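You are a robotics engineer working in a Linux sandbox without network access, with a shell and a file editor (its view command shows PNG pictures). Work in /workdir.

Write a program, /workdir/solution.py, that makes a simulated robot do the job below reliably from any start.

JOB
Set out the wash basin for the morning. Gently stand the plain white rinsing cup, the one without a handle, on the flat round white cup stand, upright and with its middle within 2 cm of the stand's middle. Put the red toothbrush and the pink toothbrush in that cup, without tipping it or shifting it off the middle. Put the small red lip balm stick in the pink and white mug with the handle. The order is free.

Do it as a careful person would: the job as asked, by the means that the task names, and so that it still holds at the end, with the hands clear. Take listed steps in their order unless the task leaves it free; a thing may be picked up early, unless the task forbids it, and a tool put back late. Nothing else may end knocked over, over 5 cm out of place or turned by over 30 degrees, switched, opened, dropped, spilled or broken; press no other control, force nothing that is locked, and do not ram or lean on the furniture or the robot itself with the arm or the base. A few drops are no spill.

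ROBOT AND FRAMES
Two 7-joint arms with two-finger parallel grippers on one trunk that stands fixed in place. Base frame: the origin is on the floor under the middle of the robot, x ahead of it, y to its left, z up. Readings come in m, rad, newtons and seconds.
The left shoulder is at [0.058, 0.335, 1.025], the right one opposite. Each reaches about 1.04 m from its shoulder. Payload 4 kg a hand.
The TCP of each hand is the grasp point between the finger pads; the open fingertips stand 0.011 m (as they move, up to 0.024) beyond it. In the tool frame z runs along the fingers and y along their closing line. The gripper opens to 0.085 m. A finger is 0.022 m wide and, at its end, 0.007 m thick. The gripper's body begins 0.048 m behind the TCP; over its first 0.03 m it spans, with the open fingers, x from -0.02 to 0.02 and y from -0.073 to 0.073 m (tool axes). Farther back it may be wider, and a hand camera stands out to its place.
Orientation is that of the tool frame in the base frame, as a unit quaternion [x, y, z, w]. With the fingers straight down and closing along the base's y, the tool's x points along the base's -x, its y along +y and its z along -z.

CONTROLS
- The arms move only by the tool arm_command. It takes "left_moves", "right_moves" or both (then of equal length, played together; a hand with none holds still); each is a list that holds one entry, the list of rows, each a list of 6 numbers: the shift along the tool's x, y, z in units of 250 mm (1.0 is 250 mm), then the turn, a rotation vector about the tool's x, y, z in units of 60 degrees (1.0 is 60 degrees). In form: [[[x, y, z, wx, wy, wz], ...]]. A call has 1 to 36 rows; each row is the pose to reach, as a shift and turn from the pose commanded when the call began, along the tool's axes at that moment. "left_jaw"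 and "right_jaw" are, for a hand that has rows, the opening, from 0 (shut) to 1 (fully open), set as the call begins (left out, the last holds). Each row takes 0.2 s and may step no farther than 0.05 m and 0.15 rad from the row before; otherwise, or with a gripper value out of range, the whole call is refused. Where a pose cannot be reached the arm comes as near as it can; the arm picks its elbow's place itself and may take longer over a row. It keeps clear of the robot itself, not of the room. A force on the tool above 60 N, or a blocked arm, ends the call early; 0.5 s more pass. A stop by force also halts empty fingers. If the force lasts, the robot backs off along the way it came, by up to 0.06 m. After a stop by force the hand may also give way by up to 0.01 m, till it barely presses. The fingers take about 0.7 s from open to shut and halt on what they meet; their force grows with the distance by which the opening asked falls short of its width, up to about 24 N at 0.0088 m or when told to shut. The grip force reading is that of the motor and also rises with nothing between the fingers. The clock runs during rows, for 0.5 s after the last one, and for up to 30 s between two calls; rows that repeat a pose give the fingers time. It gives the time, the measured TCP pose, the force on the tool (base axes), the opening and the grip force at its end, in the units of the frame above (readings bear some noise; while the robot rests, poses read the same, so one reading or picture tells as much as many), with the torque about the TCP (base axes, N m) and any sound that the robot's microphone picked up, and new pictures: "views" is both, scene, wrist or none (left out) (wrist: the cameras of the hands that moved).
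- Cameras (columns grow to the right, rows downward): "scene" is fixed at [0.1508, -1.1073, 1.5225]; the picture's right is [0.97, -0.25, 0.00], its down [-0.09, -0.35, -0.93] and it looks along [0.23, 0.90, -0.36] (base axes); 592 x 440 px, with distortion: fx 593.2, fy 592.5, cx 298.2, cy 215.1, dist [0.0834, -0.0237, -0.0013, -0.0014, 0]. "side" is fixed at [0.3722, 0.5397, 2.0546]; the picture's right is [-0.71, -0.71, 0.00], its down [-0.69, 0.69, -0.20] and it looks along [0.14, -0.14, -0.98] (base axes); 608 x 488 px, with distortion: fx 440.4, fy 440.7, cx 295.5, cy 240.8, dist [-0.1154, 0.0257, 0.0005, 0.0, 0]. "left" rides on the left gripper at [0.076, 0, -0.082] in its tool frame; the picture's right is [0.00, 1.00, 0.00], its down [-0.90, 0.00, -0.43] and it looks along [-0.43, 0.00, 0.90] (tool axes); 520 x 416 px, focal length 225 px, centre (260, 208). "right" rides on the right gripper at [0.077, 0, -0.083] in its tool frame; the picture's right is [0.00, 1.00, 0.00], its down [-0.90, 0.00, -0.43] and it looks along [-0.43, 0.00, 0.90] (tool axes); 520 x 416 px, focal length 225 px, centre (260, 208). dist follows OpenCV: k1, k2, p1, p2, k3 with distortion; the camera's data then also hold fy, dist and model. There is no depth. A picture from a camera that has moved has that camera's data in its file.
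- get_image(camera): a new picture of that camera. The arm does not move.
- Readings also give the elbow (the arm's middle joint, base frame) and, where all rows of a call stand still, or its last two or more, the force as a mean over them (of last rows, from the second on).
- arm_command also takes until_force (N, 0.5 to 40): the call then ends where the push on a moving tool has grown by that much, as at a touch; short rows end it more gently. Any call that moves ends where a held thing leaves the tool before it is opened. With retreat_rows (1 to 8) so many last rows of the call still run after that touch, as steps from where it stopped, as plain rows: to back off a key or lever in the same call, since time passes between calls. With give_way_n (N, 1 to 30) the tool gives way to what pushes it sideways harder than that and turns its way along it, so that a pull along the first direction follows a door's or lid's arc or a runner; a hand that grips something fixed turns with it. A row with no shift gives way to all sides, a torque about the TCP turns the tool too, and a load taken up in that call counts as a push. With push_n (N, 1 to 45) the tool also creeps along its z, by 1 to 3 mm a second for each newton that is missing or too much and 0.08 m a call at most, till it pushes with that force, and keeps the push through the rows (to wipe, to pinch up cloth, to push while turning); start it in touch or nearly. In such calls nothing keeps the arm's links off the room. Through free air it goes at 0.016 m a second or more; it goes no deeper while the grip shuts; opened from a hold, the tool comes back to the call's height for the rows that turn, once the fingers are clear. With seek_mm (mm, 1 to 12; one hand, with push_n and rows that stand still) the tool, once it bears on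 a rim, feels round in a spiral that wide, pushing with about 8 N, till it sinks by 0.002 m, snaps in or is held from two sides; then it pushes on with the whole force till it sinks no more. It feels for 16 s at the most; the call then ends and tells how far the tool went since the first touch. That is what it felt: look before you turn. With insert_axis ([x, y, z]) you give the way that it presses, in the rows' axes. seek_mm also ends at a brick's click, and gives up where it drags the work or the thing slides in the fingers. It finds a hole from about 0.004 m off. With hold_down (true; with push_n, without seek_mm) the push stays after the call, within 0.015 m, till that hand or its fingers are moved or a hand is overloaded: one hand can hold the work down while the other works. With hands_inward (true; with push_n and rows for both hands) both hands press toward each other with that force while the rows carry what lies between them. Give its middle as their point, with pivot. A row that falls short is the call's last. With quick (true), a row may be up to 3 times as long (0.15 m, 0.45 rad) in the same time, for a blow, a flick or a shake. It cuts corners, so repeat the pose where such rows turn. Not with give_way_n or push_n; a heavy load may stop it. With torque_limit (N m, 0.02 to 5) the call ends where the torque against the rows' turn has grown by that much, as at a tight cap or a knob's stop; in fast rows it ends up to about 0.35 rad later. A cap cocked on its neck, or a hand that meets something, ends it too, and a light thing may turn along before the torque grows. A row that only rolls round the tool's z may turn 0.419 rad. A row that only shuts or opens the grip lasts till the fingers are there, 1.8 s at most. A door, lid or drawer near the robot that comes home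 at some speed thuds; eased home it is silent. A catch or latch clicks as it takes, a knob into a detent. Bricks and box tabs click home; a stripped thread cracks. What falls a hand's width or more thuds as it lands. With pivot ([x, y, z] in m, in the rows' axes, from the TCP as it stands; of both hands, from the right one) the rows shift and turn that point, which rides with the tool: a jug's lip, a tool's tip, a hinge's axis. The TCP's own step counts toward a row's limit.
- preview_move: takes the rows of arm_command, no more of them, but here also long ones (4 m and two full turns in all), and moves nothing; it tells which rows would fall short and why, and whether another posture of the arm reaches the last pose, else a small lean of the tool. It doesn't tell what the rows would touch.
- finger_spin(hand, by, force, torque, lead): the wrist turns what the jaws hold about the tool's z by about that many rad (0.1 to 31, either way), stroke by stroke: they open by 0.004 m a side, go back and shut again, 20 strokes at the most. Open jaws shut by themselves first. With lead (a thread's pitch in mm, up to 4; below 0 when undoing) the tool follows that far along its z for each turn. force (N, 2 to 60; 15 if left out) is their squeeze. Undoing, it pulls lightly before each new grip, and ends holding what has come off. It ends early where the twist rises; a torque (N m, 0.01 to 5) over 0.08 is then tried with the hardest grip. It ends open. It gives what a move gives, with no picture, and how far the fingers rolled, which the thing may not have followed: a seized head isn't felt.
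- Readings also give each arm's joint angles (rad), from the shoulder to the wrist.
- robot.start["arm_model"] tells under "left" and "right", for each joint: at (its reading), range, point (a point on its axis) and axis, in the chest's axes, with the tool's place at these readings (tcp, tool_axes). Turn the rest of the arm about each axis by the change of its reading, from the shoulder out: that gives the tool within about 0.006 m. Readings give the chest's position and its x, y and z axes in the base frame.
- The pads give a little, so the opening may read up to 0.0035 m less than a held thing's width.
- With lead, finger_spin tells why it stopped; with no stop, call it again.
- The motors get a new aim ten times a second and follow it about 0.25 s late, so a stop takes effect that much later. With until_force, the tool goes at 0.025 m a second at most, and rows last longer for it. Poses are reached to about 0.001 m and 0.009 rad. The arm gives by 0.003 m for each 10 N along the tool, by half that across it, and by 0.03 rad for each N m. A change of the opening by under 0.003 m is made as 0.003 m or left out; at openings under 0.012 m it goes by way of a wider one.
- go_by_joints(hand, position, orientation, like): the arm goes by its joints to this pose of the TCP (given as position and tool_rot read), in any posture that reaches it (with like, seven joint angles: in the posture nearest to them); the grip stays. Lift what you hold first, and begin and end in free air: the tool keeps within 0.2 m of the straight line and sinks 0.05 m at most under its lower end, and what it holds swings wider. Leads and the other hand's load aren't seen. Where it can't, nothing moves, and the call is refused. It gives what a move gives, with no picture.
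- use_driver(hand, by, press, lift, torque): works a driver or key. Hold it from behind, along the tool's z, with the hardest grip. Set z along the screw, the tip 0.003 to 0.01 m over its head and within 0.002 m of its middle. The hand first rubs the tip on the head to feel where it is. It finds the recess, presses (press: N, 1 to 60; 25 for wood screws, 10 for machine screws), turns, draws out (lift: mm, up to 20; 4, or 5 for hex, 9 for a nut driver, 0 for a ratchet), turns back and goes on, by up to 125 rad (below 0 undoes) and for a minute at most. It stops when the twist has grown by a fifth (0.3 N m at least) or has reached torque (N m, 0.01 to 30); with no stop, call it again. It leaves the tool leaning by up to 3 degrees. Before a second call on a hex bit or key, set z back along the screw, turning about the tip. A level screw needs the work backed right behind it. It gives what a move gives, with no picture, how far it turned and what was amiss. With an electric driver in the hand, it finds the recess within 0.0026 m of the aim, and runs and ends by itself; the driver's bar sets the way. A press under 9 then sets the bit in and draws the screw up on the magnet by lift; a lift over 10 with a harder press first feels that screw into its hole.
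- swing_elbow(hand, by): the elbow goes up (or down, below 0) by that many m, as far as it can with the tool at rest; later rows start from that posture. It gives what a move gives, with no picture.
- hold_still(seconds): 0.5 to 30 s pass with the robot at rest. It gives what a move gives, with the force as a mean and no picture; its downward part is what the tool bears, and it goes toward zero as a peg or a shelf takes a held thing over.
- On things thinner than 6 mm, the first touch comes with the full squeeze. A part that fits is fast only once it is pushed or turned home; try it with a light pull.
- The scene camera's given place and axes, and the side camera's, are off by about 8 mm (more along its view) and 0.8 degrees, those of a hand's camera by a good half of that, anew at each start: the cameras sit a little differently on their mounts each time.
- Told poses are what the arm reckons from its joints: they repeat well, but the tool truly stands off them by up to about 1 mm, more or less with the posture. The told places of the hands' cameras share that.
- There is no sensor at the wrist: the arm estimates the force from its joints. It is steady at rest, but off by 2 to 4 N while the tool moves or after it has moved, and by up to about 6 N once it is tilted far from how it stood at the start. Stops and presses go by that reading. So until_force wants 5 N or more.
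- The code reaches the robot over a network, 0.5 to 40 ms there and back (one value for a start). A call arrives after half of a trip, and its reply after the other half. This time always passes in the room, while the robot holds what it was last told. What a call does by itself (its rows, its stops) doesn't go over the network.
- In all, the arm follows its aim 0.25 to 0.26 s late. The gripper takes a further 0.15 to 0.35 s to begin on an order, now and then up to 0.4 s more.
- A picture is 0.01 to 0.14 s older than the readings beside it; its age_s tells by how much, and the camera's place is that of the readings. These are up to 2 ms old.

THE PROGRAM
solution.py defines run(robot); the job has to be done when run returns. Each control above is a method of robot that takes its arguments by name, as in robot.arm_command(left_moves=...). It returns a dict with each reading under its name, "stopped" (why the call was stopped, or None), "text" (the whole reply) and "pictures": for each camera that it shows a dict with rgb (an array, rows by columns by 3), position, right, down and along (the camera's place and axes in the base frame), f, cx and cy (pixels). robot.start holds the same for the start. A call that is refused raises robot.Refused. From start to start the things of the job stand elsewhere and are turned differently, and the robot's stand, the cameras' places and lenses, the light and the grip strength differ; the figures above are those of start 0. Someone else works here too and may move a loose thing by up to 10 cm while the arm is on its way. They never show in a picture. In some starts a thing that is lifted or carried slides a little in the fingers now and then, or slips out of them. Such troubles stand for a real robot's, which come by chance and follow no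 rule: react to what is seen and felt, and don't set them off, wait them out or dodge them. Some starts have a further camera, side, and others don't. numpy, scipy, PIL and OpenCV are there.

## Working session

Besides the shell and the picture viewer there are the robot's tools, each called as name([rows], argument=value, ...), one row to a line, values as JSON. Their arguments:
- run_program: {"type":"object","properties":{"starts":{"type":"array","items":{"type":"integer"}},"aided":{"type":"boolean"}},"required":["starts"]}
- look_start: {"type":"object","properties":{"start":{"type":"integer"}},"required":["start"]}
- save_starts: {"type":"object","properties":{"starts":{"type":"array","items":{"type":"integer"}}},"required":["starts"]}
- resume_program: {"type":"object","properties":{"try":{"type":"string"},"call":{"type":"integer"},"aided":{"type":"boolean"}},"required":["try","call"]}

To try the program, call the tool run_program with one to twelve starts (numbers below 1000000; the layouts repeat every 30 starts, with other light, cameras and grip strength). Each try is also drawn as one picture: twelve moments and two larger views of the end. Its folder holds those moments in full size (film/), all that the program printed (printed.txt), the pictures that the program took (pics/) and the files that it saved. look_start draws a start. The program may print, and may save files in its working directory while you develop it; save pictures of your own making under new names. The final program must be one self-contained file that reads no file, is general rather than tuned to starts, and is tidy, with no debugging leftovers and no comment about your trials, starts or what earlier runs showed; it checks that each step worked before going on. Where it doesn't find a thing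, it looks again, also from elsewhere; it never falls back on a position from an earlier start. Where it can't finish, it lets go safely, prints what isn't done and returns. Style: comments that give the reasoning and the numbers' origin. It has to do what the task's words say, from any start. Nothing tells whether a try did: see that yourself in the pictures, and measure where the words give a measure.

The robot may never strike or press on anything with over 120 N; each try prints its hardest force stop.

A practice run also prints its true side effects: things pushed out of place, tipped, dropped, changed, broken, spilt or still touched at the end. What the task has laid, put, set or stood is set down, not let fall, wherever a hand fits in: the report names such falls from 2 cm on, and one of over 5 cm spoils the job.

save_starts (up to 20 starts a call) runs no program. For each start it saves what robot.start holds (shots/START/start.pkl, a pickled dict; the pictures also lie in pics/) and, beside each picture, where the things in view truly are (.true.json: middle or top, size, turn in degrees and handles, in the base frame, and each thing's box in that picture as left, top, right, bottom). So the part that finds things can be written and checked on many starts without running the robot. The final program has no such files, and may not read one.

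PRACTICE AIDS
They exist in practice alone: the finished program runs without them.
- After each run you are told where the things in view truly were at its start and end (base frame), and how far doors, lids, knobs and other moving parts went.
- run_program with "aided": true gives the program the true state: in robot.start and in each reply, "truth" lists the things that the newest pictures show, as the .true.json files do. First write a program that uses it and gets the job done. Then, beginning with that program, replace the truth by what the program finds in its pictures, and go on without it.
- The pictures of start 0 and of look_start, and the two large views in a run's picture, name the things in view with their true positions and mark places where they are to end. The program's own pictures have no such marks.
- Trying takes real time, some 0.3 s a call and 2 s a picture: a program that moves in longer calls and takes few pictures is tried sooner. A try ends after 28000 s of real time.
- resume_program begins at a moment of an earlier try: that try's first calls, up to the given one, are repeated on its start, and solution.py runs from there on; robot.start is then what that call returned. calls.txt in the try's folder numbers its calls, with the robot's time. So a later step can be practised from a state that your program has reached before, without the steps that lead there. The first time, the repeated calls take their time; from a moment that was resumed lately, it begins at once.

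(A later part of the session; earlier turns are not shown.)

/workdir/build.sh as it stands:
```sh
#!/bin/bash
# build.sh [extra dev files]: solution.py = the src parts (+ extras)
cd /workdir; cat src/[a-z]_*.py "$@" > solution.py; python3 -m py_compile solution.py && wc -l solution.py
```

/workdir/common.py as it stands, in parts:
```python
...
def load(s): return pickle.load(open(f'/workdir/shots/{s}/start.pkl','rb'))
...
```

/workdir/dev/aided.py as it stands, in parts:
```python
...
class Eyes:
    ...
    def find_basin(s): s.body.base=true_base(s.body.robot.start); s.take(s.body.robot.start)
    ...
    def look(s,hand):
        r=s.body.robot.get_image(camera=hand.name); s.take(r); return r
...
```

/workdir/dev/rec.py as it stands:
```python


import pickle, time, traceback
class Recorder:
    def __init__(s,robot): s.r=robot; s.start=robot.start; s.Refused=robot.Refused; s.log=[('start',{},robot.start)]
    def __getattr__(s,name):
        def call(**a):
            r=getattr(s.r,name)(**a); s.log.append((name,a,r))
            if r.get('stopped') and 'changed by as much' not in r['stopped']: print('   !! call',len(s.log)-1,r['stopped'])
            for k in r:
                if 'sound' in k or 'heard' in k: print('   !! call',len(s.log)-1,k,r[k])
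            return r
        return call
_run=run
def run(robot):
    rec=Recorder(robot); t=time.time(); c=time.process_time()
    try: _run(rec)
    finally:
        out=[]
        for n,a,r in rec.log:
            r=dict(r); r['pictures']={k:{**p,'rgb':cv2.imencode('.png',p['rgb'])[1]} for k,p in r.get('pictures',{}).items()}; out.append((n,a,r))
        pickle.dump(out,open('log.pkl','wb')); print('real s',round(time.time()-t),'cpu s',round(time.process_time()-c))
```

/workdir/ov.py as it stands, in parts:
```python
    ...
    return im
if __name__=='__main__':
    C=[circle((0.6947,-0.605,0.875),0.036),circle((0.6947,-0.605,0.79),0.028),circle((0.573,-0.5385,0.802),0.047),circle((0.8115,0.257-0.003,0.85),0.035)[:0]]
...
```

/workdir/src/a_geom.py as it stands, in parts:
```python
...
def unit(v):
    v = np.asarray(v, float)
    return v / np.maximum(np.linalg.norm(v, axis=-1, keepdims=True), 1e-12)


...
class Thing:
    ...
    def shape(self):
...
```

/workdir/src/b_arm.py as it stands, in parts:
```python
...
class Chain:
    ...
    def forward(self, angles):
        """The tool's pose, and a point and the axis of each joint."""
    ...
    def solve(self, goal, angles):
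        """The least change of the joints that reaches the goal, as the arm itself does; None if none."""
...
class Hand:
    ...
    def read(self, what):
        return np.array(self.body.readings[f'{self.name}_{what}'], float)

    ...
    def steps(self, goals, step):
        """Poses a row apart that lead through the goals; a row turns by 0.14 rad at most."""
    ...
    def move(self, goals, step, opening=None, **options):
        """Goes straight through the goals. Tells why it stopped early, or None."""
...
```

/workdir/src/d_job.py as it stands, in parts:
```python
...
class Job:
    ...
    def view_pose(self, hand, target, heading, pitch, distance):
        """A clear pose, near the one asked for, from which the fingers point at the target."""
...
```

run_program(starts=[1], aided=true)

```text
start 1: the program crashed; ended at 83 s after 51 calls; force stops 0; side effects: none; picture: runs/005_start1/film.png
truly, at the start (base frame, m): rinsing cup middle [0.919, 0.134, 0.833], turned -45.0 degrees; cup stand middle [0.779, 0.102, 0.796], turned -45.0 degrees; toothbrush middle [0.902, 0.23, 0.885], turned 55.0 degrees; toothbrush middle [0.896, 0.323, 0.875], turned -45.0 degrees; lip balm stick middle [0.516, 0.846, 0.824], turned -46.0 degrees; gargling mug middle [0.385, 0.824, 0.82], turned 159.0 degrees; rolled hand towel middle [0.616, -0.728, 0.875], turned -41.0 degrees; hot towel cabinet door middle [0.801, -0.687, 0.993], turned to 0.0 degrees (shut 0.0, open 100.0); mirror heater switch middle [0.583, 0.764, 1.179], turned to -10.0 degrees (shut -10.0, open 10.0); mirror light switch middle [0.583, 0.764, 1.214], turned to -10.0 degrees (shut -10.0, open 10.0); rolled hand towel middle [0.661, -0.767, 0.875], turned -41.0 degrees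; bamboo tray middle [0.661, -0.767, 0.859], turned -41.0 degrees; hot towel cabinet middle [0.877, -0.608, 0.965], turned -45.0 degrees; rolled hand towel middle [0.706, -0.807, 0.875], turned -41.0 degrees
truly, at the end (base frame, m): rinsing cup middle [0.785, 0.095, 0.845], turned -72.0 degrees; cup stand middle [0.779, 0.102, 0.796], turned -45.0 degrees; toothbrush middle [0.922, 0.226, 0.882], turned 145.0 degrees; toothbrush middle [0.896, 0.323, 0.875], turned -45.0 degrees; lip balm stick middle [0.516, 0.846, 0.824], turned -46.0 degrees; gargling mug middle [0.385, 0.824, 0.82], turned 159.0 degrees; washer lint filter middle [0.122, 0.91, 0.999], turned -45.0 degrees; tissue box middle [-0.022, 0.801, 1.038], turned -31.0 degrees; flat tray middle [-0.025, 0.805, 1.043], turned -31.0 degrees; rolled hand towel middle [0.616, -0.728, 0.875], turned -41.0 degrees; washer power button middle [-0.083, 0.613, 0.98], slid to -0.0 (shut 0.0, open 0.003); soap bar middle [0.543, 0.755, 0.802], turned -25.0 degrees; hot towel cabinet door middle [0.801, -0.687, 0.993], turned to 0.0 degrees (shut 0.0, open 100.0); mirror heater switch middle [0.583, 0.764, 1.179], turned to -10.0 degrees (shut -10.0, open 10.0); rolled hand towel middle [0.661, -0.767, 0.875], turned -41.0 degrees; mirror light switch middle [0.583, 0.764, 1.214], turned to -10.0 degrees (shut -10.0, open 10.0)
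truly, parts that move: hot towel cabinet door turns from 0 (shut) to 100 (open) degrees: 0 at the start, 0 to 0 on the way, 0 at the end; mirror heater switch turns from -10 (shut) to 10 (open) degrees: -10 at the start, -10 to -10 on the way, -10 at the end; mirror light switch turns from -10 (shut) to 10 (open) degrees: -10 at the start, -10 to -10 on the way, -10 at the end; basin tap turns from 0 (shut) to 28 (open) degrees: -0 at the start, -0 to -0 on the way, -0 at the end; drain knob slides from 0 (shut) to 24 (open) mm: -0 at the start, -0 to -0 on the way, -0 at the end; washer power button slides from 0 (shut) to 3 (open) mm: -0 at the start, -0 to -0 on the way, -0 at the end
  0.545  0.949  2.028  1.112 -0.644 -1.183] None
  grasp red toothbrush: worth 0.0137 gap 0.0171 heading -35 pitch 40 opening 0.04
  travel 1 [ 0.018 -0.312  0.998] miss [-0.0008 -0.0002  0.0007] [ 0.855  0.997  1.25   1.365  1.932 -0.571 -2.787] None
  gripped 0.014 22.1 [-0.5 -1.9 -0.9] None
    in hand: middle off [-0.0007 -0.0035  0.001 ] tilt 1 0 w 0.014 clock 49.4
  lift None 0.014
    in hand: middle off [-0.0003 -0.0031  0.0008] tilt 1 0 w 0.014 clock 52.1
  place red toothbrush: worth 0.0136 gap 0.0300 heading -40 lean -0
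SETBACK no clear way
  travel 1 [-0.131 -0.247  0.998] miss [-0.     -0.0001  0.0002] [ 1.297  0.81   1.262  1.873  1.796 -0.209 -2.597] None
  travel 1 [-0.068 -0.19   0.998] miss [ 0.0002 -0.0002 -0.0004] [-0.283  0.457 -0.463  1.998  3.056  0.223 -2.824] None
    tilted {'name': 'toothbrush', 'centre': [0.922, 0.226, 0.882], 'size': [0.01, 0.017, 0.175], 'yaw': 145.0, 'tilt': 19, 'foot_top_z': [0.798, 0.967]}
  grasp pink toothbrush: worth 0.0066 gap 0.0101 heading -75 pitch 20 opening 0.024
SETBACK no clear way
  travel 1 [-0.131 -0.247  0.998] miss [0.0005 0.0001 0.0006] [ 1.021  0.567  0.721  1.864  1.356  0.201 -1.979] None
  travel 3 [-0.068 -0.19   0.998] miss [-0.0006 -0.0001  0.0001] [ 0.902  0.717  1.286  2.042  1.131 -0.874 -1.342] None
    tilted {'name': 'toothbrush', 'centre': [0.922, 0.226, 0.882], 'size': [0.01, 0.017, 0.175], 'yaw': 145.0, 'tilt': 19, 'foot_top_z': [0.798, 0.967]}
  travel 1 [-0.066  0.394  1.017] miss [0.0005 0.0003 0.0003] [-0.719 -0.093  0.545  2.238  2.525 -0.572 -2.019] None
real s 174 cpu s 14
Traceback (most recent call last):
  File "solution.py", line 758, in run
    try: _run(rec)
         ~~~~^^^^^
  File "solution.py", line 708, in run
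    Job(robot).run()
    ~~~~~~~~~~~~~~^^
  File "solution.py", line 699, in run
    self.survey(hand, left, (-10, 45, 15), 55, (MUG, BALM))
    ~~~~~~~~~~~^^^^^^^^^^^^^^^^^^^^^^^^^^^^^^^^^^^^^^^^^^^^
  File "solution.py", line 562, in survey
    self.travel(hand, self.view_pose(hand, target, heading, pitch, 0.24), opening=FULL_OPENING)
    ~~~~~~~~~~~^^^^^^^^^^^^^^^^^^^^^^^^^^^^^^^^^^^^^^^^^^^^^^^^^^^^^^^^^^^^^^^^^^^^^^^^^^^^^^^^
  File "solution.py", line 544, in travel
    raise Setback('no clear way')
<run_path>.Setback: no clear way
```

```bash
cd /workdir && cat runs/005_start1/printed.txt | head -40; cat runs/005_start1/calls.txt | cut -c1-160; ls runs/005_start1/pics
```

```text
  travel 1 [-0.14  -0.262  0.998] miss [-0.0007 -0.0006 -0.0003] [ 1.208  0.714  0.974  1.772  0.469  0.215 -1.279] None
  travel 1 [-0.021 -0.17   0.998] miss [0.0007 0.0007 0.    ] [ 0.272  0.574  0.707  1.854  1.415 -0.93  -1.117] None
  travel 1 [-0.083 -0.199  0.998] miss [-0.0001 -0.0001 -0.0001] [ 0.766  0.494  0.833  2.039  0.932 -0.431 -1.086] None
  grasp rinsing cup: worth 0.0067 gap 0.0072 heading -60 pitch 45 opening 0.085
  travel 1 [-0.007 -0.38   0.917] miss [ 0.0007 -0.0005  0.0003] [ 0.536  0.962  0.703  1.222  1.868 -0.525 -2.224] None
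  gripped 0.0709 20.6 [3.3 1.7 0.8] None
    in hand: middle off [-0.0007 -0.0007 -0.    ] tilt 1 0 w 0.0709 clock 17.4
  lift None 0.0709
    in hand: middle off [-0.0004 -0.0003  0.0004] tilt 1 0 w 0.0709 clock 19.1
  place rinsing cup: worth 0.0136 gap 0.0357 heading -85 lean -79
  travel 3 [-0.097 -0.369  0.88 ] miss [ 0.     -0.0002 -0.0004] [ 0.4    0.895  0.428  1.396  1.658 -0.634 -1.513] None
    in hand: middle off [-0.0008 -0.0008 -0.0001] tilt 1 0 w 0.0709 clock 24.1
    in hand: middle off [-0.0005 -0.0007 -0.    ] tilt 1 0 w 0.0709 clock 25.2
  touch stopped in row 12 (left hand): the force on the tool changed by as much as was asked; the commanded pose now lies on the row's line, as far along as the tool got [-0.0001 -0.0005  0.0006] [0.3 0.1 1.8]
    in hand: middle off [-0.0007 -0.0002  0.0001] tilt 1 0 w 0.0709 clock 29.9
  now Thing(kind=Kind(name='rinsing cup', length=0.085, foot_radius=0.028, top_radius=0.0365, floor=0.005), foot=array([-0.09769091, -0.36822792,  0.8025    ]), axis=array([0., 0., 1.]))
  travel 1 [-0.131 -0.247  0.998] miss [-0.0011  0.0004 -0.0006] [ 1.18   0.661  0.983  1.873  0.709  0.063 -1.417] None
  travel 1 [-0.068 -0.19   0.998] miss [ 0.0011  0.0002 -0.0003] [ 0.726  0.545  0.949  2.028  1.112 -0.644 -1.183] None
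  grasp red toothbrush: worth 0.0137 gap 0.0171 heading -35 pitch 40 opening 0.04
  travel 1 [ 0.018 -0.312  0.998] miss [-0.0008 -0.0002  0.0007] [ 0.855  0.997  1.25   1.365  1.932 -0.571 -2.787] None
  gripped 0.014 22.1 [-0.5 -1.9 -0.9] None
    in hand: middle off [-0.0007 -0.0035  0.001 ] tilt 1 0 w 0.014 clock 49.4
  lift None 0.014
    in hand: middle off [-0.0003 -0.0031  0.0008] tilt 1 0 w 0.014 clock 52.1
  place red toothbrush: worth 0.0136 gap 0.0300 heading -40 lean -0
SETBACK no clear way
  travel 1 [-0.131 -0.247  0.998] miss [-0.     -0.0001  0.0002] [ 1.297  0.81   1.262  1.873  1.796 -0.209 -2.597] None
  travel 1 [-0.068 -0.19   0.998] miss [ 0.0002 -0.0002 -0.0004] [-0.283  0.457 -0.463  1.998  3.056  0.223 -2.824] None
    tilted {'name': 'toothbrush', 'centre': [0.922, 0.226, 0.882], 'size': [0.01, 0.017, 0.175], 'yaw': 145.0, 'tilt': 19, 'foot_top_z': [0.798, 0.967]}
  grasp pink toothbrush: worth 0.0066 gap 0.0101 heading -75 pitch 20 opening 0.024
SETBACK no clear way
  travel 1 [-0.131 -0.247  0.998] miss [0.0005 0.0001 0.0006] [ 1.021  0.567  0.721  1.864  1.356  0.201 -1.979] None
  travel 3 [-0.068 -0.19   0.998] miss [-0.0006 -0.0001  0.0001] [ 0.902  0.717  1.286  2.042  1.131 -0.874 -1.342] None
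    tilted {'name': 'toothbrush', 'centre': [0.922, 0.226, 0.882], 'size': [0.01, 0.017, 0.175], 'yaw': 145.0, 'tilt': 19, 'foot_top_z': [0.798, 0.967]}
  travel 1 [-0.066  0.394  1.017] miss [0.0005 0.0003 0.0003] [-0.719 -0.093  0.545  2.238  2.525 -0.572 -2.019] None
real s 174 cpu s 14
Traceback (most recent call last):
1 5.2 s arm_command
2 5.2 s get_image
3 7.4 s arm_command
4 7.4 s get_image
5 8.9 s arm_command
6 8.9 s get_image
7 11.6 s arm_command
8 11.6 s get_image
9 13.1 s arm_command
10 13.1 s get_image
11 15.2 s arm_command
12 17.4 s arm_command
13 17.4 s get_image
14 19.1 s arm_command
15 19.1 s get_image
16 24.1 s arm_command
17 24.1 s get_image
18 25.2 s arm_command
19 25.2 s get_image
20 28.6 s arm_command
21 29.9 s arm_command
22 29.9 s get_image
23 32.2 s arm_command
24 35.5 s arm_command
25 35.5 s get_image
26 37.9 s arm_command
27 37.9 s get_image
28 39.7 s arm_command
29 39.7 s get_image
30 43.1 s arm_command
31 43.1 s get_image
32 44.8 s arm_command
33 44.8 s get_image
34 46.9 s arm_command
35 49.4 s arm_command
36 49.4 s get_image
37 52.1 s arm_command
38 52.1 s get_image
39 57.2 s arm_command
40 59.5 s arm_command
41 59.5 s get_image
42 62.6 s arm_command
43 62.6 s get_image
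44 69.2 s arm_command
45 72.1 s arm_command
46 72.1 s get_image
47 76.0 s arm_command
48 76.0 s get_image
49 78.5 s swing_elbow
50 83.1 s arm_command
51 83.1 s get_image
000_left.json
000_left.png
000_right.json
000_right.png
000_scene.json
000_scene.png
000_side.json
000_side.png
003_left.json
003_left.png
005_left.json
005_left.png
007_left.json
007_left.png
010_left.json
010_left.png
012_left.json
012_left.png
016_left.json
016_left.png
018_left.json
018_left.png
021_left.json
021_left.png
023_left.json
023_left.png
027_left.json
027_left.png
031_left.json
031_left.png
033_left.json
033_left.png
035_left.json
035_left.png
038_left.json
038_left.png
040_left.json
040_left.png
044_left.json
044_left.png
046_left.json
046_left.png
050_left.json
050_left.png
053_left.json
053_left.png
057_left.json
057_left.png
060_left.json
060_left.png
064_left.json
064_left.png
```

View /workdir/runs/005_start1/film.png

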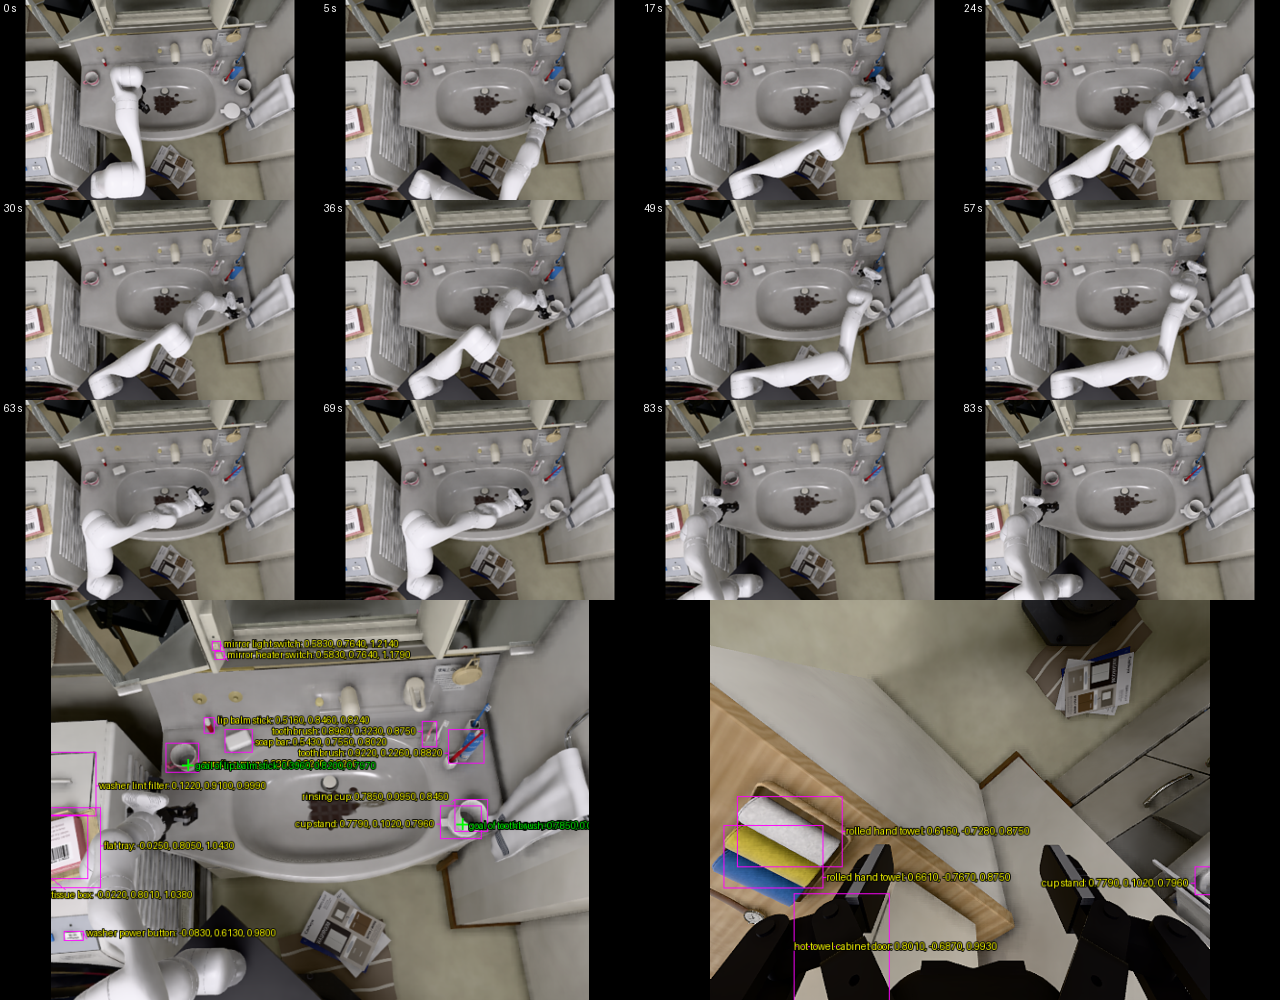

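```bash
cd /workdir && python3 -c "
import pickle,json
s=pickle.load(open('shots/1/start.pkl','rb'))
for k,v in s['arm_model']['left'].items(): print(k,v)
print(s['text'][:3000])
"; cat dev/kin.py common.py
```

```text
at [0.76044, 0.35413, 1.52402, 1.56748, -0.3536, 1.55771, -2.37627]
range [[-3.05433, 3.05433], [-2.19911, 2.19911], [-3.05433, 3.05433], [0.03491, 2.53073], [-3.05433, 3.05433], [-2.04204, 2.04204], [-3.05433, 3.05433]]
point [[0.06, 0.33, -0.1284], [0.0637, 0.3339, 0.0], [0.121, 0.2882, 0.1973], [0.178, 0.2336, 0.3924], [0.3324, 0.3737, 0.3875], [0.4089, 0.4469, 0.3861], [0.409, 0.4468, 0.2186]]
axis [[0.0, 0.0, -1.0], [0.6892, 0.7246, 0.0], [0.2513, -0.239, 0.9379], [-0.6466, 0.6796, 0.3464], [0.7211, 0.6927, -0.0131], [-0.6928, 0.7211, 0.0002], [-0.0002, 0.0001, -1.0]]
slides [False, False, False, False, False, False, False]
tcp [0.409, 0.4468, 0.0766]
tool_axes [[-1.0, 0.0, 0.0002], [0.0, 1.0, 0.0001], [-0.0002, 0.0001, -1.0]]
clock: 0.0
left_position: [0.409, 0.4468, 1.1014]
left_tool_rot: [0.0, 1.0, 0.0, 0.0]
left_force: [0.0, 0.0, 0.0]
left_moment: [0.0, 0.0, 0.0]
left_grip_width: 0.0853
left_gripper_force: 0.0
left_joint angles: [0.761, 0.354, 1.524, 1.567, -0.354, 1.557, -2.375]
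left_elbow: [0.1781, 0.2342, 1.4171]
right_position: [0.5136, -0.472, 1.0652]
right_tool_rot: [0.0, 1.0, 0.0, 0.0]
right_force: [0.0, 0.0, 0.0]
right_moment: [0.0, 0.0, 0.0]
right_grip_width: 0.0853
right_gripper_force: 0.0
right_joint angles: [0.218, 0.478, 0.874, 1.316, -0.361, 1.51, -2.52]
right_elbow: [0.2551, -0.2951, 1.3959]
chest position: [-0.0001, 0.0, 1.0246]
chest axes: [[1.0, 0.0, 0.0], [0.0, 1.0, 0.0], [0.0, 0.0, 1.0]]
import numpy as np
from scipy.spatial.transform import Rotation as Rot
def rod(k,a):
    K=np.array([[0,-k[2],k[1]],[k[2],0,-k[0]],[-k[1],k[0],0]])
    return np.eye(3)+np.sin(a)*K+(1-np.cos(a))*K@K
class Arm:
    def __init__(s,start,hand):
        m=start['arm_model'][hand]; C=np.array(start['chest axes']).T; c=np.array(start['chest position'])
        s.q0=np.array(m['at']); s.lim=np.array(m['range'])
        s.pt=np.array(m['point'])@C.T+c; s.ax=np.array(m['axis'])@C.T; s.ax/=np.linalg.norm(s.ax,axis=1,keepdims=True)
        s.tcp=C@np.array(m['tcp'])+c; s.R0=Rot.from_matrix(C@np.array(m['tool_axes']).T).as_matrix()
    def fk(s,q):
        R=np.eye(3);t=np.zeros(3);P=[];A=[]
        for i in range(7):
            P.append(R@s.pt[i]+t);A.append(R@s.ax[i])
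            Ri=rod(s.ax[i],q[i]-s.q0[i]); t=t+R@(s.pt[i]-Ri@s.pt[i]); R=R@Ri
        return R@s.tcp+t,R@s.R0,np.array(P),np.array(A)
    def ik(s,p,R,q,n=100):
        q=np.array(q,float)
        for _ in range(n):
            t,Rt,P,A=s.fk(q)
            e=np.r_[p-t,0.3*Rot.from_matrix(R@Rt.T).as_rotvec()]
            if np.linalg.norm(e)<2e-4: break
            J=np.vstack([np.cross(A,t-P).T,0.3*A.T])
            dq=J.T@np.linalg.solve(J@J.T+1e-4*np.eye(6),e)
            dq*=min(1,0.3/np.abs(dq).max())
            q=np.clip(q+dq,s.lim[:,0],s.lim[:,1])
        return q,np.linalg.norm(e)
def aim(az,pitch,roll=0):
    "fingers toward azimuth az, pitch below horizontal, camera on top (degrees)"
    a,b=np.radians([az,pitch])
    z=np.array([np.cos(a)*np.cos(b),np.sin(a)*np.cos(b),-np.sin(b)])
    x=np.array([np.cos(a)*np.sin(b),np.sin(a)*np.sin(b),np.cos(b)])
    return np.stack([x,np.cross(z,x),z],1)@Rot.from_rotvec([0,0,np.radians(roll)]).as_matrix()
import json,pickle,os,numpy as np,cv2
def load(s): return pickle.load(open(f'/workdir/shots/{s}/start.pkl','rb'))
def truth(s): return json.load(open(f'/workdir/shots/{s}/pics/000_scene.true.json'))['things']
def Rz(a): c,s=np.cos(a),np.sin(a); return np.array([[c,-s,0],[s,c,0],[0,0,1]])
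RED=np.array([0.7505,-0.5255,0])
def frame_from(things):
    "room -> base: p_base = R p + t"
    r=[x for x in things if x['name']=='toothbrush' and x['size'][2]>0.17][0]
    a=np.radians(r['yaw']-10); R=Rz(a)
    t=np.array(r['centre'][:2]+[0])-R@RED
    return R,t,a
def frame(s): return frame_from(truth(s))
def starts(): return sorted(int(x) for x in os.listdir('/workdir/shots'))
def project(p,P):
    P=np.asarray(P,float); d=P-np.asarray(p['position'])
    z=d@np.asarray(p['along']); x=d@np.asarray(p['right'])/z; y=d@np.asarray(p['down'])/z
    if 'dist' in p:
        k1,k2,p1,p2,k3=p['dist']; r2=x*x+y*y; g=1+k1*r2+k2*r2*r2+k3*r2**3
        x,y=x*g+2*p1*x*y+p2*(r2+2*x*x), y*g+p1*(r2+2*y*y)+2*p2*x*y
    return np.stack([p['f']*x+p['cx'],p.get('fy',p['f'])*y+p['cy']],-1),z
def ray(p,uv):
    uv=np.asarray(uv,float).reshape(-1,2)
    K=np.array([[p['f'],0,p['cx']],[0,p.get('fy',p['f']),p['cy']],[0,0,1]])
    n=cv2.undistortPoints(uv[:,None],K,np.array(p.get('dist',[0]*5),float))[:,0]
    d=n[:,:1]*np.asarray(p['right'])+n[:,1:]*np.asarray(p['down'])+np.asarray(p['along'])
    return d/np.linalg.norm(d,axis=1,keepdims=True)
def to_room(p,R,t):
    q=dict(p); q['position']=R.T@(np.asarray(p['position'])-t)
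    for k in('right','down','along'): q[k]=R.T@np.asarray(p[k])
    return q
```

```bash
cd /workdir && cat mont.py && python3 mont.py v/a.png 4 runs/005_start1/pics/0{10,12,16,18,21,23,27,31,33,35,38,40,44,46,50,64}_left.png 2>&1 | tail -3
```

```text
import sys,pickle,numpy as np,cv2
cam=sys.argv[1]; out=sys.argv[2]; ss=sys.argv[3:]
ims=[]
for s in ss:
    d=pickle.load(open(f'shots/{s}/start.pkl','rb'))
    im=d['pictures'][cam]['rgb'][:,:,::-1].copy()
    c=np.zeros((500,640,3),np.uint8); h,w=im.shape[:2]; c[:min(h,500),:min(w,640)]=im[:500,:640]
    cv2.putText(c,f'{s} {w}x{h}',(5,20),0,0.7,(0,255,255),2)
    ims.append(c)
while len(ims)%3: ims.append(ims[0]*0)
cv2.imwrite(out,np.vstack([np.hstack(ims[i:i+3]) for i in range(0,len(ims),3)]))
    d=pickle.load(open(f'shots/{s}/start.pkl','rb'))
                  ~~~~^^^^^^^^^^^^^^^^^^^^^^^^^^^^^
FileNotFoundError: [Errno 2] No such file or directory: 'shots/runs/005_start1/pics/010_left.png/start.pkl'
```

```bash
cd /workdir && cat > grid.py <<'E'
import sys,cv2,numpy as np,os
def grid(ims,cols,out,labels=None,scale=1):
    ims=[cv2.resize(i,None,fx=scale,fy=scale,interpolation=cv2.INTER_CUBIC if scale>1 else cv2.INTER_AREA) if scale!=1 else i.copy() for i in ims]
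    h=max(i.shape[0] for i in ims); w=max(i.shape[1] for i in ims); o=[]
    for k,i in enumerate(ims):
        c=np.zeros((h,w,3),np.uint8); c[:i.shape[0],:i.shape[1]]=i if i.ndim==3 else i[...,None]
        if labels: cv2.putText(c,str(labels[k]),(4,14),0,0.45,(0,255,255),1)
        o.append(c)
    while len(o)%cols: o.append(o[0]*0)
    cv2.imwrite(out,np.vstack([np.hstack(o[i:i+cols]) for i in range(0,len(o),cols)]))
if __name__=='__main__':
    fs=sys.argv[3:]
    grid([cv2.imread(f) for f in fs],int(sys.argv[2]),sys.argv[1],[f.split('/')[-3][-12:]+'/'+os.path.basename(f) for f in fs])
E
python3 grid.py v/a.png 3 runs/005_start1/pics/0{05,10,12,16,18,21,23,27,31}_left.png; python3 grid.py v/b.png 3 runs/005_start1/pics/0{33,35,38,40,44,46,50,53,64}_left.png
```

```text
(no output)
```

View /workdir/v/a.png

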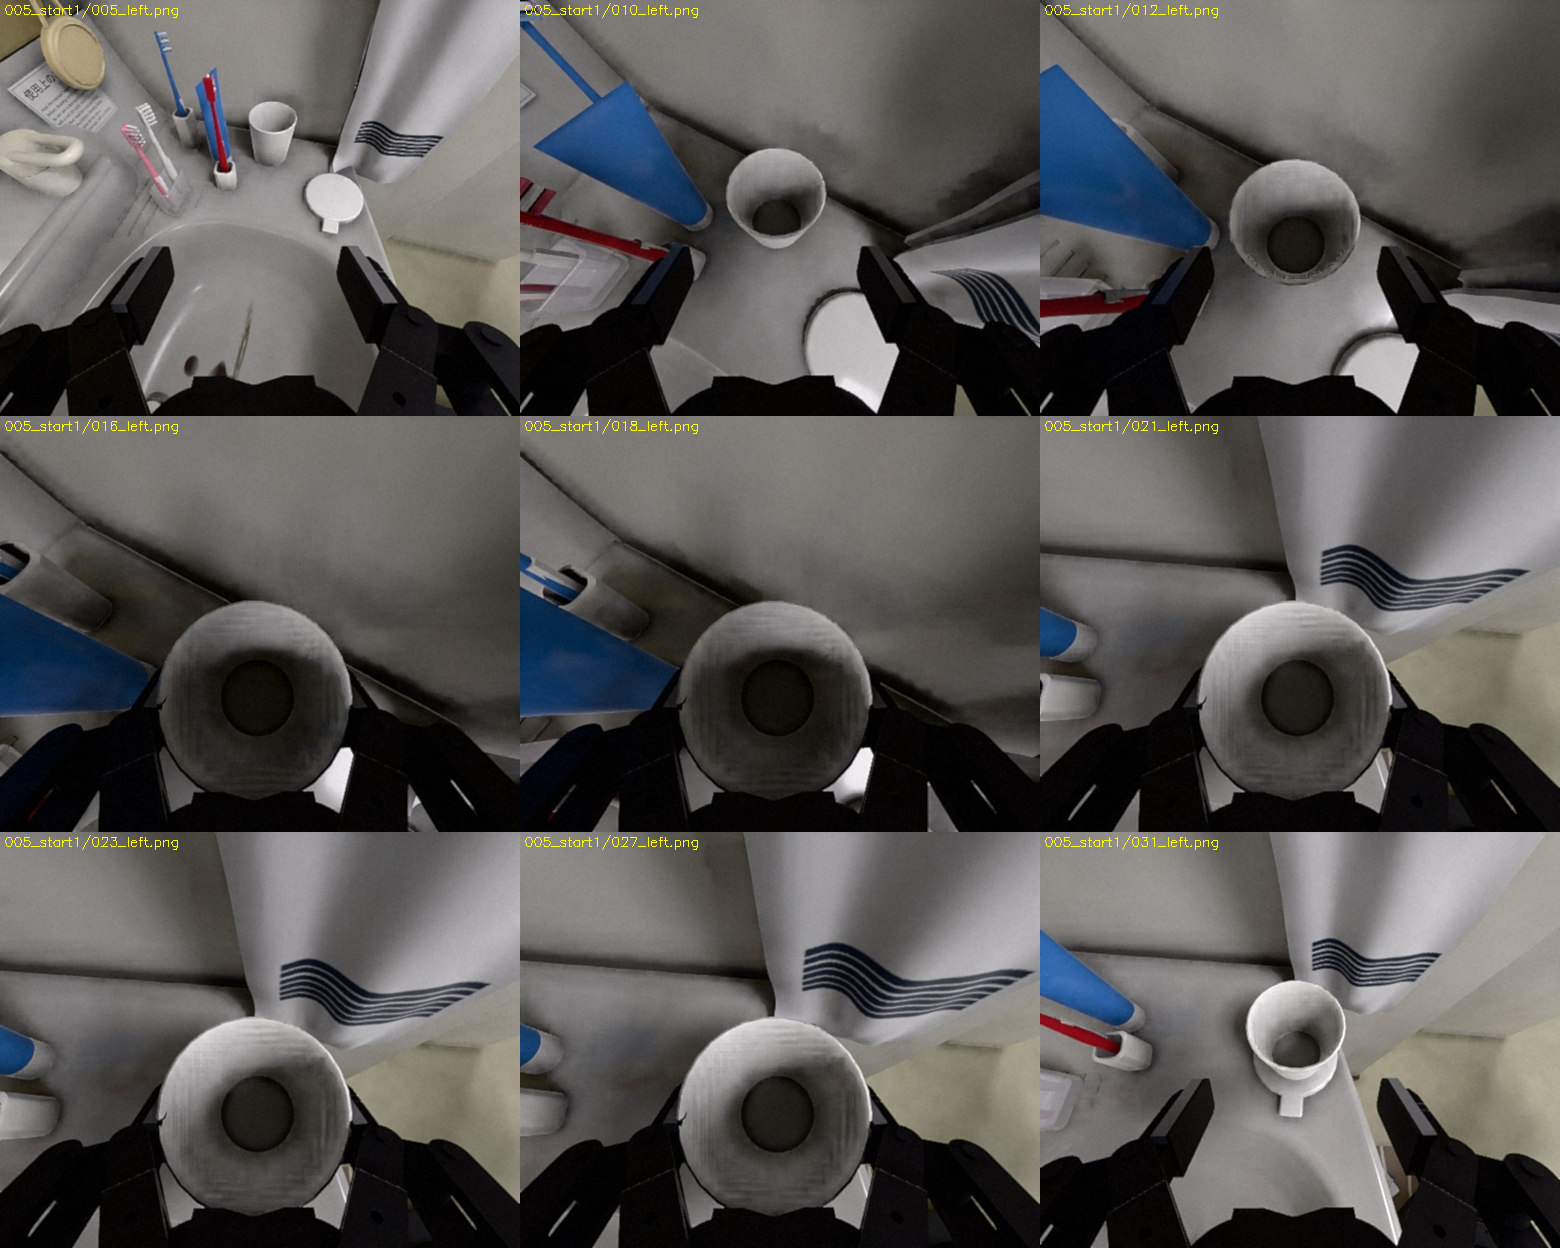

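View /workdir/v/b.png

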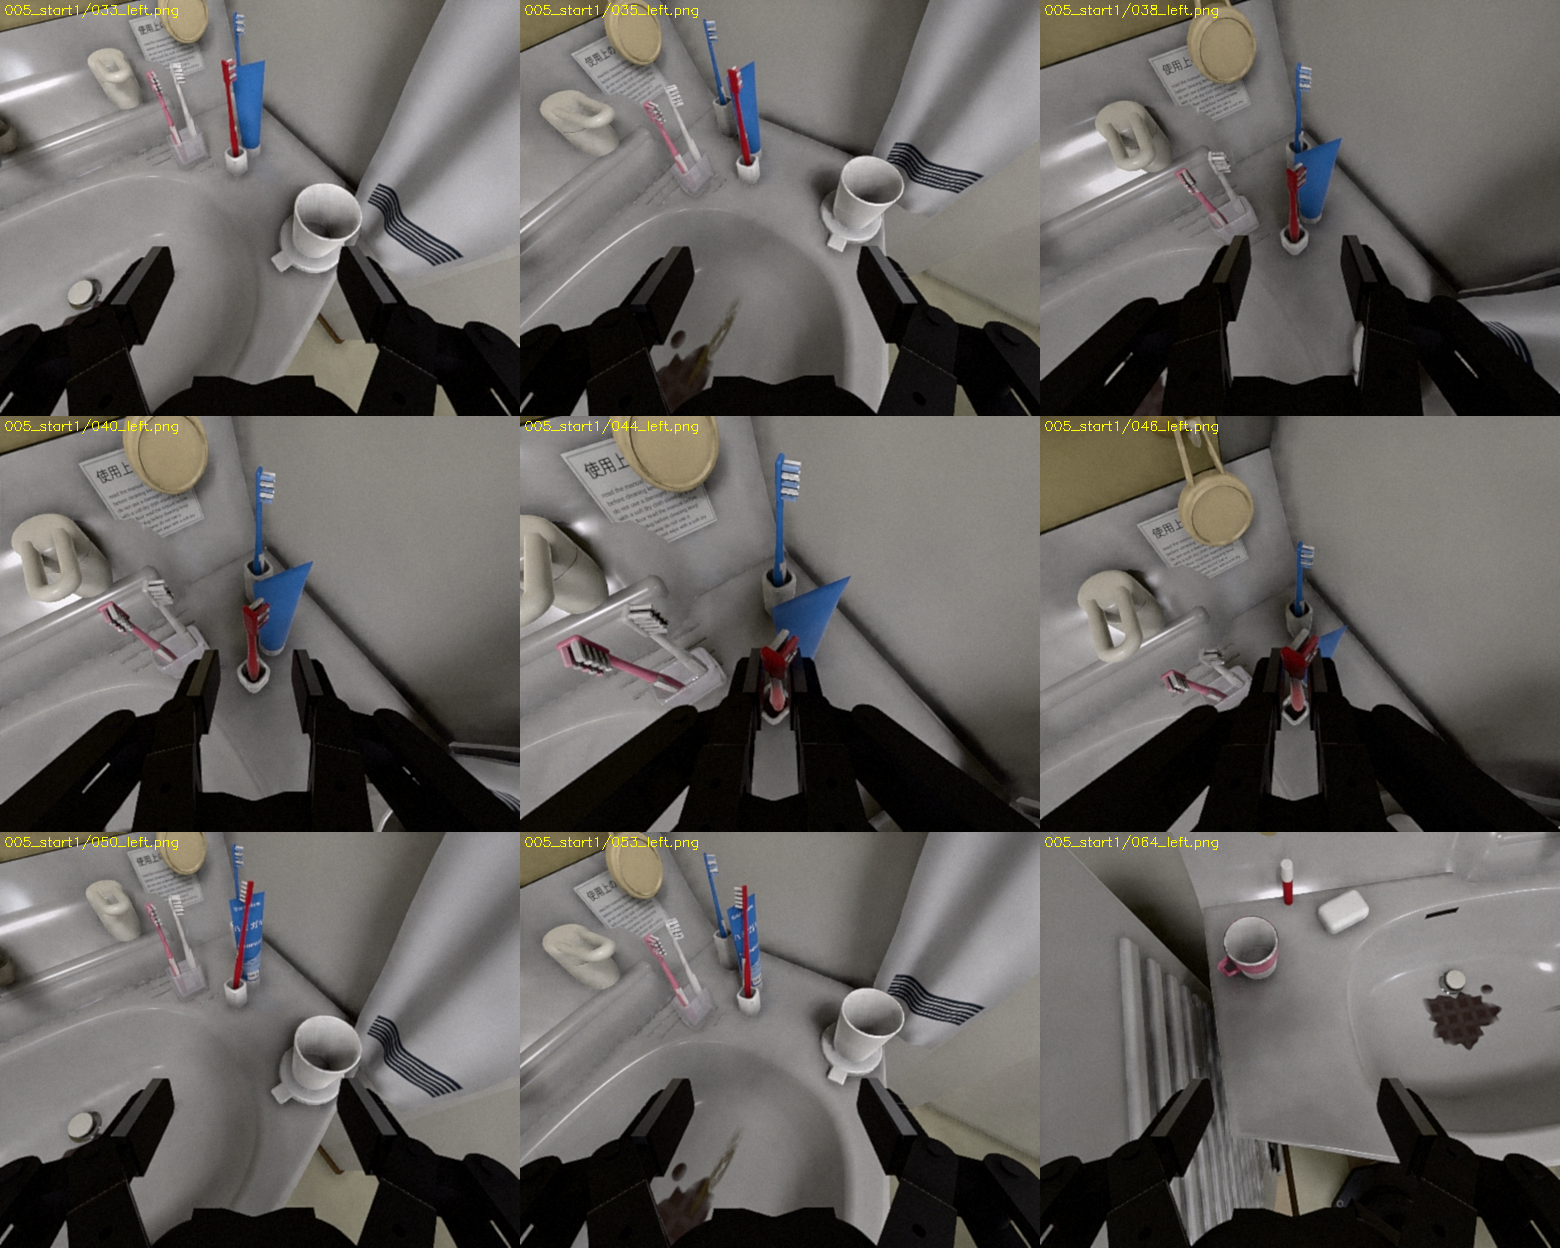

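```bash
cd /workdir && cat > dev/t3.py <<'E'


def _run(robot):
    job=Job(robot); job.eyes.find_basin(); hand=job.hands['left']; ch=hand.chain
    def swivel_path(q,sign,n):
        pose=ch.forward(q)[0]; out=[]
        for _ in range(n):
            p,pts,ax=ch.forward(q)
            J=np.vstack([np.cross(ax,p[:3,3]-pts).T,0.3*ax.T]); nul=np.linalg.svd(J)[2][-1]
            e0=pts[3]; e1=ch.forward(q+1e-3*nul)[1][3]
            w=unit(pts[5]-pts[1]); d=np.dot(np.cross(w,e0-pts[1]),e1-e0)
            q=ch.solve(pose,q+0.1*nul*np.sign(d)*sign)
            if q is None: break
            out.append(q)
        return out
    q=hand.read('joint angles')
    r=robot.preview_move(left_moves=[[[0,0,0,0,0,3.0],[0,0,0,0,0,-3.0]]]); print('PREVIEW',r)
    r=robot.preview_move(left_moves=[[[0,0,0.1,0,0,0]]]); print('PREVIEW',r)
    path=swivel_path(q,1,14)
    for k in (2,13):
        like=path[k].copy()
        pose=ch.forward(like)[0]
        if k==13:
            like[6]+=np.pi; pose=ch.forward(like)[0]
        t=time.time()
        r=job.body.call('go_by_joints',hand='left',position=pose[:3,3].tolist(),orientation=Rotation.from_matrix(pose[:3,:3]).as_quat().tolist(),like=like.tolist())
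        print('like',like.round(3),'got',hand.read('joint angles'),r['clock'],time.time()-t,hand.read('elbow'),ch.forward(like)[1][3].round(3)); print(r['text'])
    right = np.array([0.03, -0.36, 0.86])
    for h in (-30,-75,-55):
        goal=job.view_pose(hand,right,h,35,0.24)
        q=hand.read('joint angles')
        for p in np.linalg.inv(job.body.base)@hand.steps([goal],0.035): q=ch.solve(p,q)
        hand.move([goal],0.035)
        print('sim',q.round(3),'got',hand.read('joint angles'),hand.read('elbow'))
    r=job.body.call('swing_elbow',hand='left',by=0.05); print(r['text'])
    job.eyes.look(hand)
E
./build.sh dev/aided.py dev/rec.py dev/t3.py
```

```text
799 solution.py
```

run_program(starts=[1], aided=true)

```text
start 1: the program ran to its end; ended at 21 s after 9 calls; force stops 0; side effects: none; picture: runs/006_start1/film.png
truly, at the start (base frame, m): rinsing cup middle [0.919, 0.134, 0.833], turned -45.0 degrees; cup stand middle [0.779, 0.102, 0.796], turned -45.0 degrees; toothbrush middle [0.902, 0.23, 0.885], turned 55.0 degrees; toothbrush middle [0.896, 0.323, 0.875], turned -45.0 degrees; lip balm stick middle [0.516, 0.846, 0.824], turned -46.0 degrees; gargling mug middle [0.385, 0.824, 0.82], turned 159.0 degrees; rolled hand towel middle [0.616, -0.728, 0.875], turned -41.0 degrees; hot towel cabinet door middle [0.801, -0.687, 0.993], turned to 0.0 degrees (shut 0.0, open 100.0); mirror heater switch middle [0.583, 0.764, 1.179], turned to -10.0 degrees (shut -10.0, open 10.0); mirror light switch middle [0.583, 0.764, 1.214], turned to -10.0 degrees (shut -10.0, open 10.0); rolled hand towel middle [0.661, -0.767, 0.875], turned -41.0 degrees; bamboo tray middle [0.661, -0.767, 0.859], turned -41.0 degrees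; hot towel cabinet middle [0.877, -0.608, 0.965], turned -45.0 degrees; rolled hand towel middle [0.706, -0.807, 0.875], turned -41.0 degrees
truly, at the end (base frame, m): rinsing cup middle [0.919, 0.134, 0.833], turned -45.0 degrees; cup stand middle [0.779, 0.102, 0.796], turned -45.0 degrees; toothbrush middle [0.902, 0.23, 0.885], turned 55.0 degrees; toothbrush middle [0.896, 0.323, 0.875], turned -45.0 degrees; lip balm stick middle [0.516, 0.846, 0.824], turned -46.0 degrees; gargling mug middle [0.385, 0.824, 0.82], turned 159.0 degrees; hand towel middle [0.809, 0.002, 1.028], its own corners [[0.826, 0.061, 0.791], [0.757, -0.043, 0.771], [0.763, -0.05, 0.836], [0.862, 0.037, 0.842]], 5% lying open; toothbrush middle [0.918, 0.303, 0.875], turned 15.0 degrees; white toothbrush stand middle [0.899, 0.232, 0.812], turned -35.0 degrees; clear toothbrush stand middle [0.907, 0.316, 0.82], turned -45.0 degrees; toothpaste tube middle [0.95, 0.217, 0.867], turned -55.0 degrees; rolled hand towel middle [0.616, -0.728, 0.875], turned -41.0 degrees; basin tap middle [0.959, 0.429, 0.917], turned to -0.0 degrees (shut 0.0, open 28.0); toothbrush middle [1.018, 0.244, 0.885], turned -5.0 degrees; hot towel cabinet door middle [0.801, -0.687, 0.993], turned to 0.0 degrees (shut 0.0, open 100.0); rolled hand towel middle [0.661, -0.767, 0.875], turned -41.0 degrees
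truly, parts that move: hot towel cabinet door turns from 0 (shut) to 100 (open) degrees: 0 at the start, 0 to 0 on the way, 0 at the end; mirror heater switch turns from -10 (shut) to 10 (open) degrees: -10 at the start, -10 to -10 on the way, -10 at the end; mirror light switch turns from -10 (shut) to 10 (open) degrees: -10 at the start, -10 to -10 on the way, -10 at the end; basin tap turns from 0 (shut) to 28 (open) degrees: -0 at the start, -0 to -0 on the way, -0 at the end; drain knob slides from 0 (shut) to 24 (open) mm: -0 at the start, -0 to -0 on the way, -0 at the end
, -0.473, 1.625, -2.232]
left_elbow: [0.2119, 0.2019, 1.3961]
right_position: [0.5136, -0.472, 1.0652]
right_tool_rot: [0.0, 1.0, 0.0, 0.0]
right_force: [-0.3, -0.1, 0.1]
right_moment: [0.0, -0.06, -0.05]
right_grip_width: 0.0853
right_gripper_force: 0.0
right_joint angles: [0.218, 0.476, 0.874, 1.316, -0.361, 1.51, -2.52]
right_elbow: [0.2551, -0.2951, 1.3959]
chest position: [-0.0001, 0.0, 1.0246]
chest axes: [[1.0, 0.0, 0.0], [0.0, 1.0, 0.0], [0.0, 0.0, 1.0]]
like [ 0.538  0.93   2.168  1.563 -0.841  2.042  1.415] got [ 0.579  0.871  2.103  1.562 -0.798  1.974  1.347] 12.2 19.754512548446655 [0.3411 0.164  1.2911] [0.36  0.169 1.272]
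clock: 12.2
left_position: [0.4093, 0.4471, 1.1016]
left_tool_rot: [1.0, 0.0, -0.001, -0.001]
left_force: [0.8, 1.2, -0.5]
left_moment: [-0.09, 0.13, 0.01]
left_grip_width: 0.0853
left_gripper_force: 0.1
left_joint angles: [0.579, 0.871, 2.103, 1.562, -0.798, 1.974, 1.347]
left_elbow: [0.3411, 0.164, 1.2911]
right_position: [0.5136, -0.472, 1.0652]
right_tool_rot: [0.0, 1.0, 0.0, 0.0]
right_force: [-0.2, -0.3, 0.9]
right_moment: [0.01, -0.07, -0.02]
right_grip_width: 0.0853
right_gripper_force: 0.0
right_joint angles: [0.218, 0.478, 0.874, 1.316, -0.361, 1.51, -2.52]
right_elbow: [0.2551, -0.2951, 1.3959]
chest position: [-0.0001, 0.0, 1.0246]
chest axes: [[1.0, 0.0, 0.0], [0.0, 1.0, 0.0], [0.0, 0.0, 1.0]]
sim [ 1.19   1.682  2.283  1.775 -1.785  1.356  0.225] got [ 1.299  1.501  2.037  1.782 -1.655  1.082  0.288] [ 0.1871 -0.071   1.049 ]
sim [ 0.606  1.225  1.75   1.867 -2.143  1.816  1.669] got [ 0.606  1.222  1.752  1.866 -2.14   1.815  1.674] [0.3939 0.1138 1.163 ]
sim [ 1.017  1.299  1.905  2.051 -2.089  1.433  1.277] got [ 1.031  1.248  1.854  2.049 -2.07   1.367  1.311] [ 0.2771 -0.007   1.1521]
clock: 20.8
left_position: [0.6763, 0.2251, 0.9972]
left_tool_rot: [0.884, -0.076, 0.459, 0.039]
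left_force: [3.1, -0.2, 0.2]
left_moment: [0.14, 0.27, -0.13]
left_grip_width: 0.0853
left_gripper_force: 0.1
left_joint angles: [1.058, 1.114, 1.73, 2.051, -2.039, 1.208, 1.405]
left_elbow: [0.2581, 0.0051, 1.205]
right_position: [0.5137, -0.4719, 1.0652]
right_tool_rot: [0.0, 1.0, 0.0, 0.0]
right_force: [0.3, 0.4, 1.0]
right_moment: [-0.12, 0.35, 0.07]
right_grip_width: 0.0853
right_gripper_force: 0.1
right_joint angles: [0.218, 0.478, 0.874, 1.316, -0.361, 1.51, -2.52]
right_elbow: [0.2551, -0.2951, 1.3959]
chest position: [-0.0001, 0.0, 1.0246]
chest axes: [[1.0, 0.0, 0.0], [0.0, 1.0, 0.0], [0.0, 0.0, 1.0]]
real s 43 cpu s 0
```

```bash
cd /workdir && head -30 runs/006_start1/printed.txt | cut -c1-700; cat runs/006_start1/calls.txt
```

```text
PREVIEW {'stopped': None, 'text': 'left hand would fall short: row 2 (row 2: joint 6, 7 at its end (1 is at the shoulder); short by 0.001 m and 1.798 rad; another posture of the arm reaches the last pose)', 'left hand would fall short': 'row 2 (row 2: joint 6, 7 at its end (1 is at the shoulder); short by 0.001 m and 1.798 rad; another posture of the arm reaches the last pose)', 'truth': [{'name': 'rinsing cup', 'centre': [0.919, 0.134, 0.833], 'size': [0.074, 0.07, 0.085], 'yaw': -45.0, 'tilt': 0, 'foot_top_z': [0.79, 0.875]}, {'name': 'cup stand', 'centre': [0.779, 0.102, 0.796], 'size': [0.113, 0.094, 0.012], 'yaw': -45.0, 'tilt': 0, 'foot_top_z': [0.79, 0.802]}, {'name': 'toothbrush', 'c
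PREVIEW {'stopped': None, 'text': 'every row is in reach', 'every row is in reach': '', 'truth': [{'name': 'rinsing cup', 'centre': [0.919, 0.134, 0.833], 'size': [0.074, 0.07, 0.085], 'yaw': -45.0, 'tilt': 0, 'foot_top_z': [0.79, 0.875]}, {'name': 'cup stand', 'centre': [0.779, 0.102, 0.796], 'size': [0.113, 0.094, 0.012], 'yaw': -45.0, 'tilt': 0, 'foot_top_z': [0.79, 0.802]}, {'name': 'toothbrush', 'centre': [0.902, 0.23, 0.885], 'size': [0.01, 0.017, 0.175], 'yaw': 55.0, 'tilt': 0, 'foot_top_z': [0.798, 0.973]}, {'name': 'toothbrush', 'centre': [0.896, 0.323, 0.875], 'size': [0.01, 0.017, 0.155], 'yaw': -45.0, 'tilt': 0, 'foot_top_z': [0.798, 0.953]}, {'name': 'lip balm stick', 'centre': 
like [ 0.762  0.48   1.695  1.567 -0.478  1.63  -2.222] got [ 0.763  0.475  1.688  1.569 -0.473  1.625 -2.232] 1.2 1.8907384872436523 [0.2119 0.2019 1.3961] [0.213 0.201 1.395]
clock: 1.2
left_position: [0.4097, 0.4463, 1.1009]
left_tool_rot: [0.0, 1.0, 0.0, 0.0]
left_force: [-0.9, 1.3, 1.3]
left_moment: [-0.16, -0.15, -0.06]
left_grip_width: 0.0853
left_gripper_force: 0.0
left_joint angles: [0.763, 0.475, 1.688, 1.569, -0.473, 1.625, -2.232]
left_elbow: [0.2119, 0.2019, 1.3961]
right_position: [0.5136, -0.472, 1.0652]
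right_tool_rot: [0.0, 1.0, 0.0, 0.0]
right_force: [-0.3, -0.1, 0.1]
right_moment: [0.0, -0.06, -0.05]
right_grip_width: 0.0853
right_gripper_force: 0.0
right_joint angles: [0.218, 0.476, 0.874, 1.316, -0.361, 1.51, -2.52]
right_elbow: [0.2551, -0.2951, 1.3959]
chest position: [-0.0001, 0.0, 1.0246]
chest axes: [[1.0, 0.0, 0.0], [0.0, 1.0, 0.0], [0.0, 0.0, 1.0]]
like [ 0.538  0.93   2.168  1.563 -0.841  2.042  1.415] got [ 0.579  0.871  2.103  1.562 -0.798  1.974  1.347] 12.2 19.754512548446655 [0.3411 0.164  1.2911] [0.36  0.169 1.272]
clock: 12.2
left_position: [0.4093, 0.4471, 1.1016]
left_tool_rot: [1.0, 0.0, -0.001, -0.001]
left_force: [0.8, 1.2, -0.5]
left_moment: [-0.09, 0.13, 0.01]
left_grip_width: 0.0853
left_gripper_force: 0.1
1 0.1 s preview_move
2 0.1 s preview_move
3 1.2 s go_by_joints
4 12.2 s go_by_joints
5 15.7 s arm_command
6 18.2 s arm_command
7 19.7 s arm_command
8 20.8 s swing_elbow
9 20.9 s get_image
```

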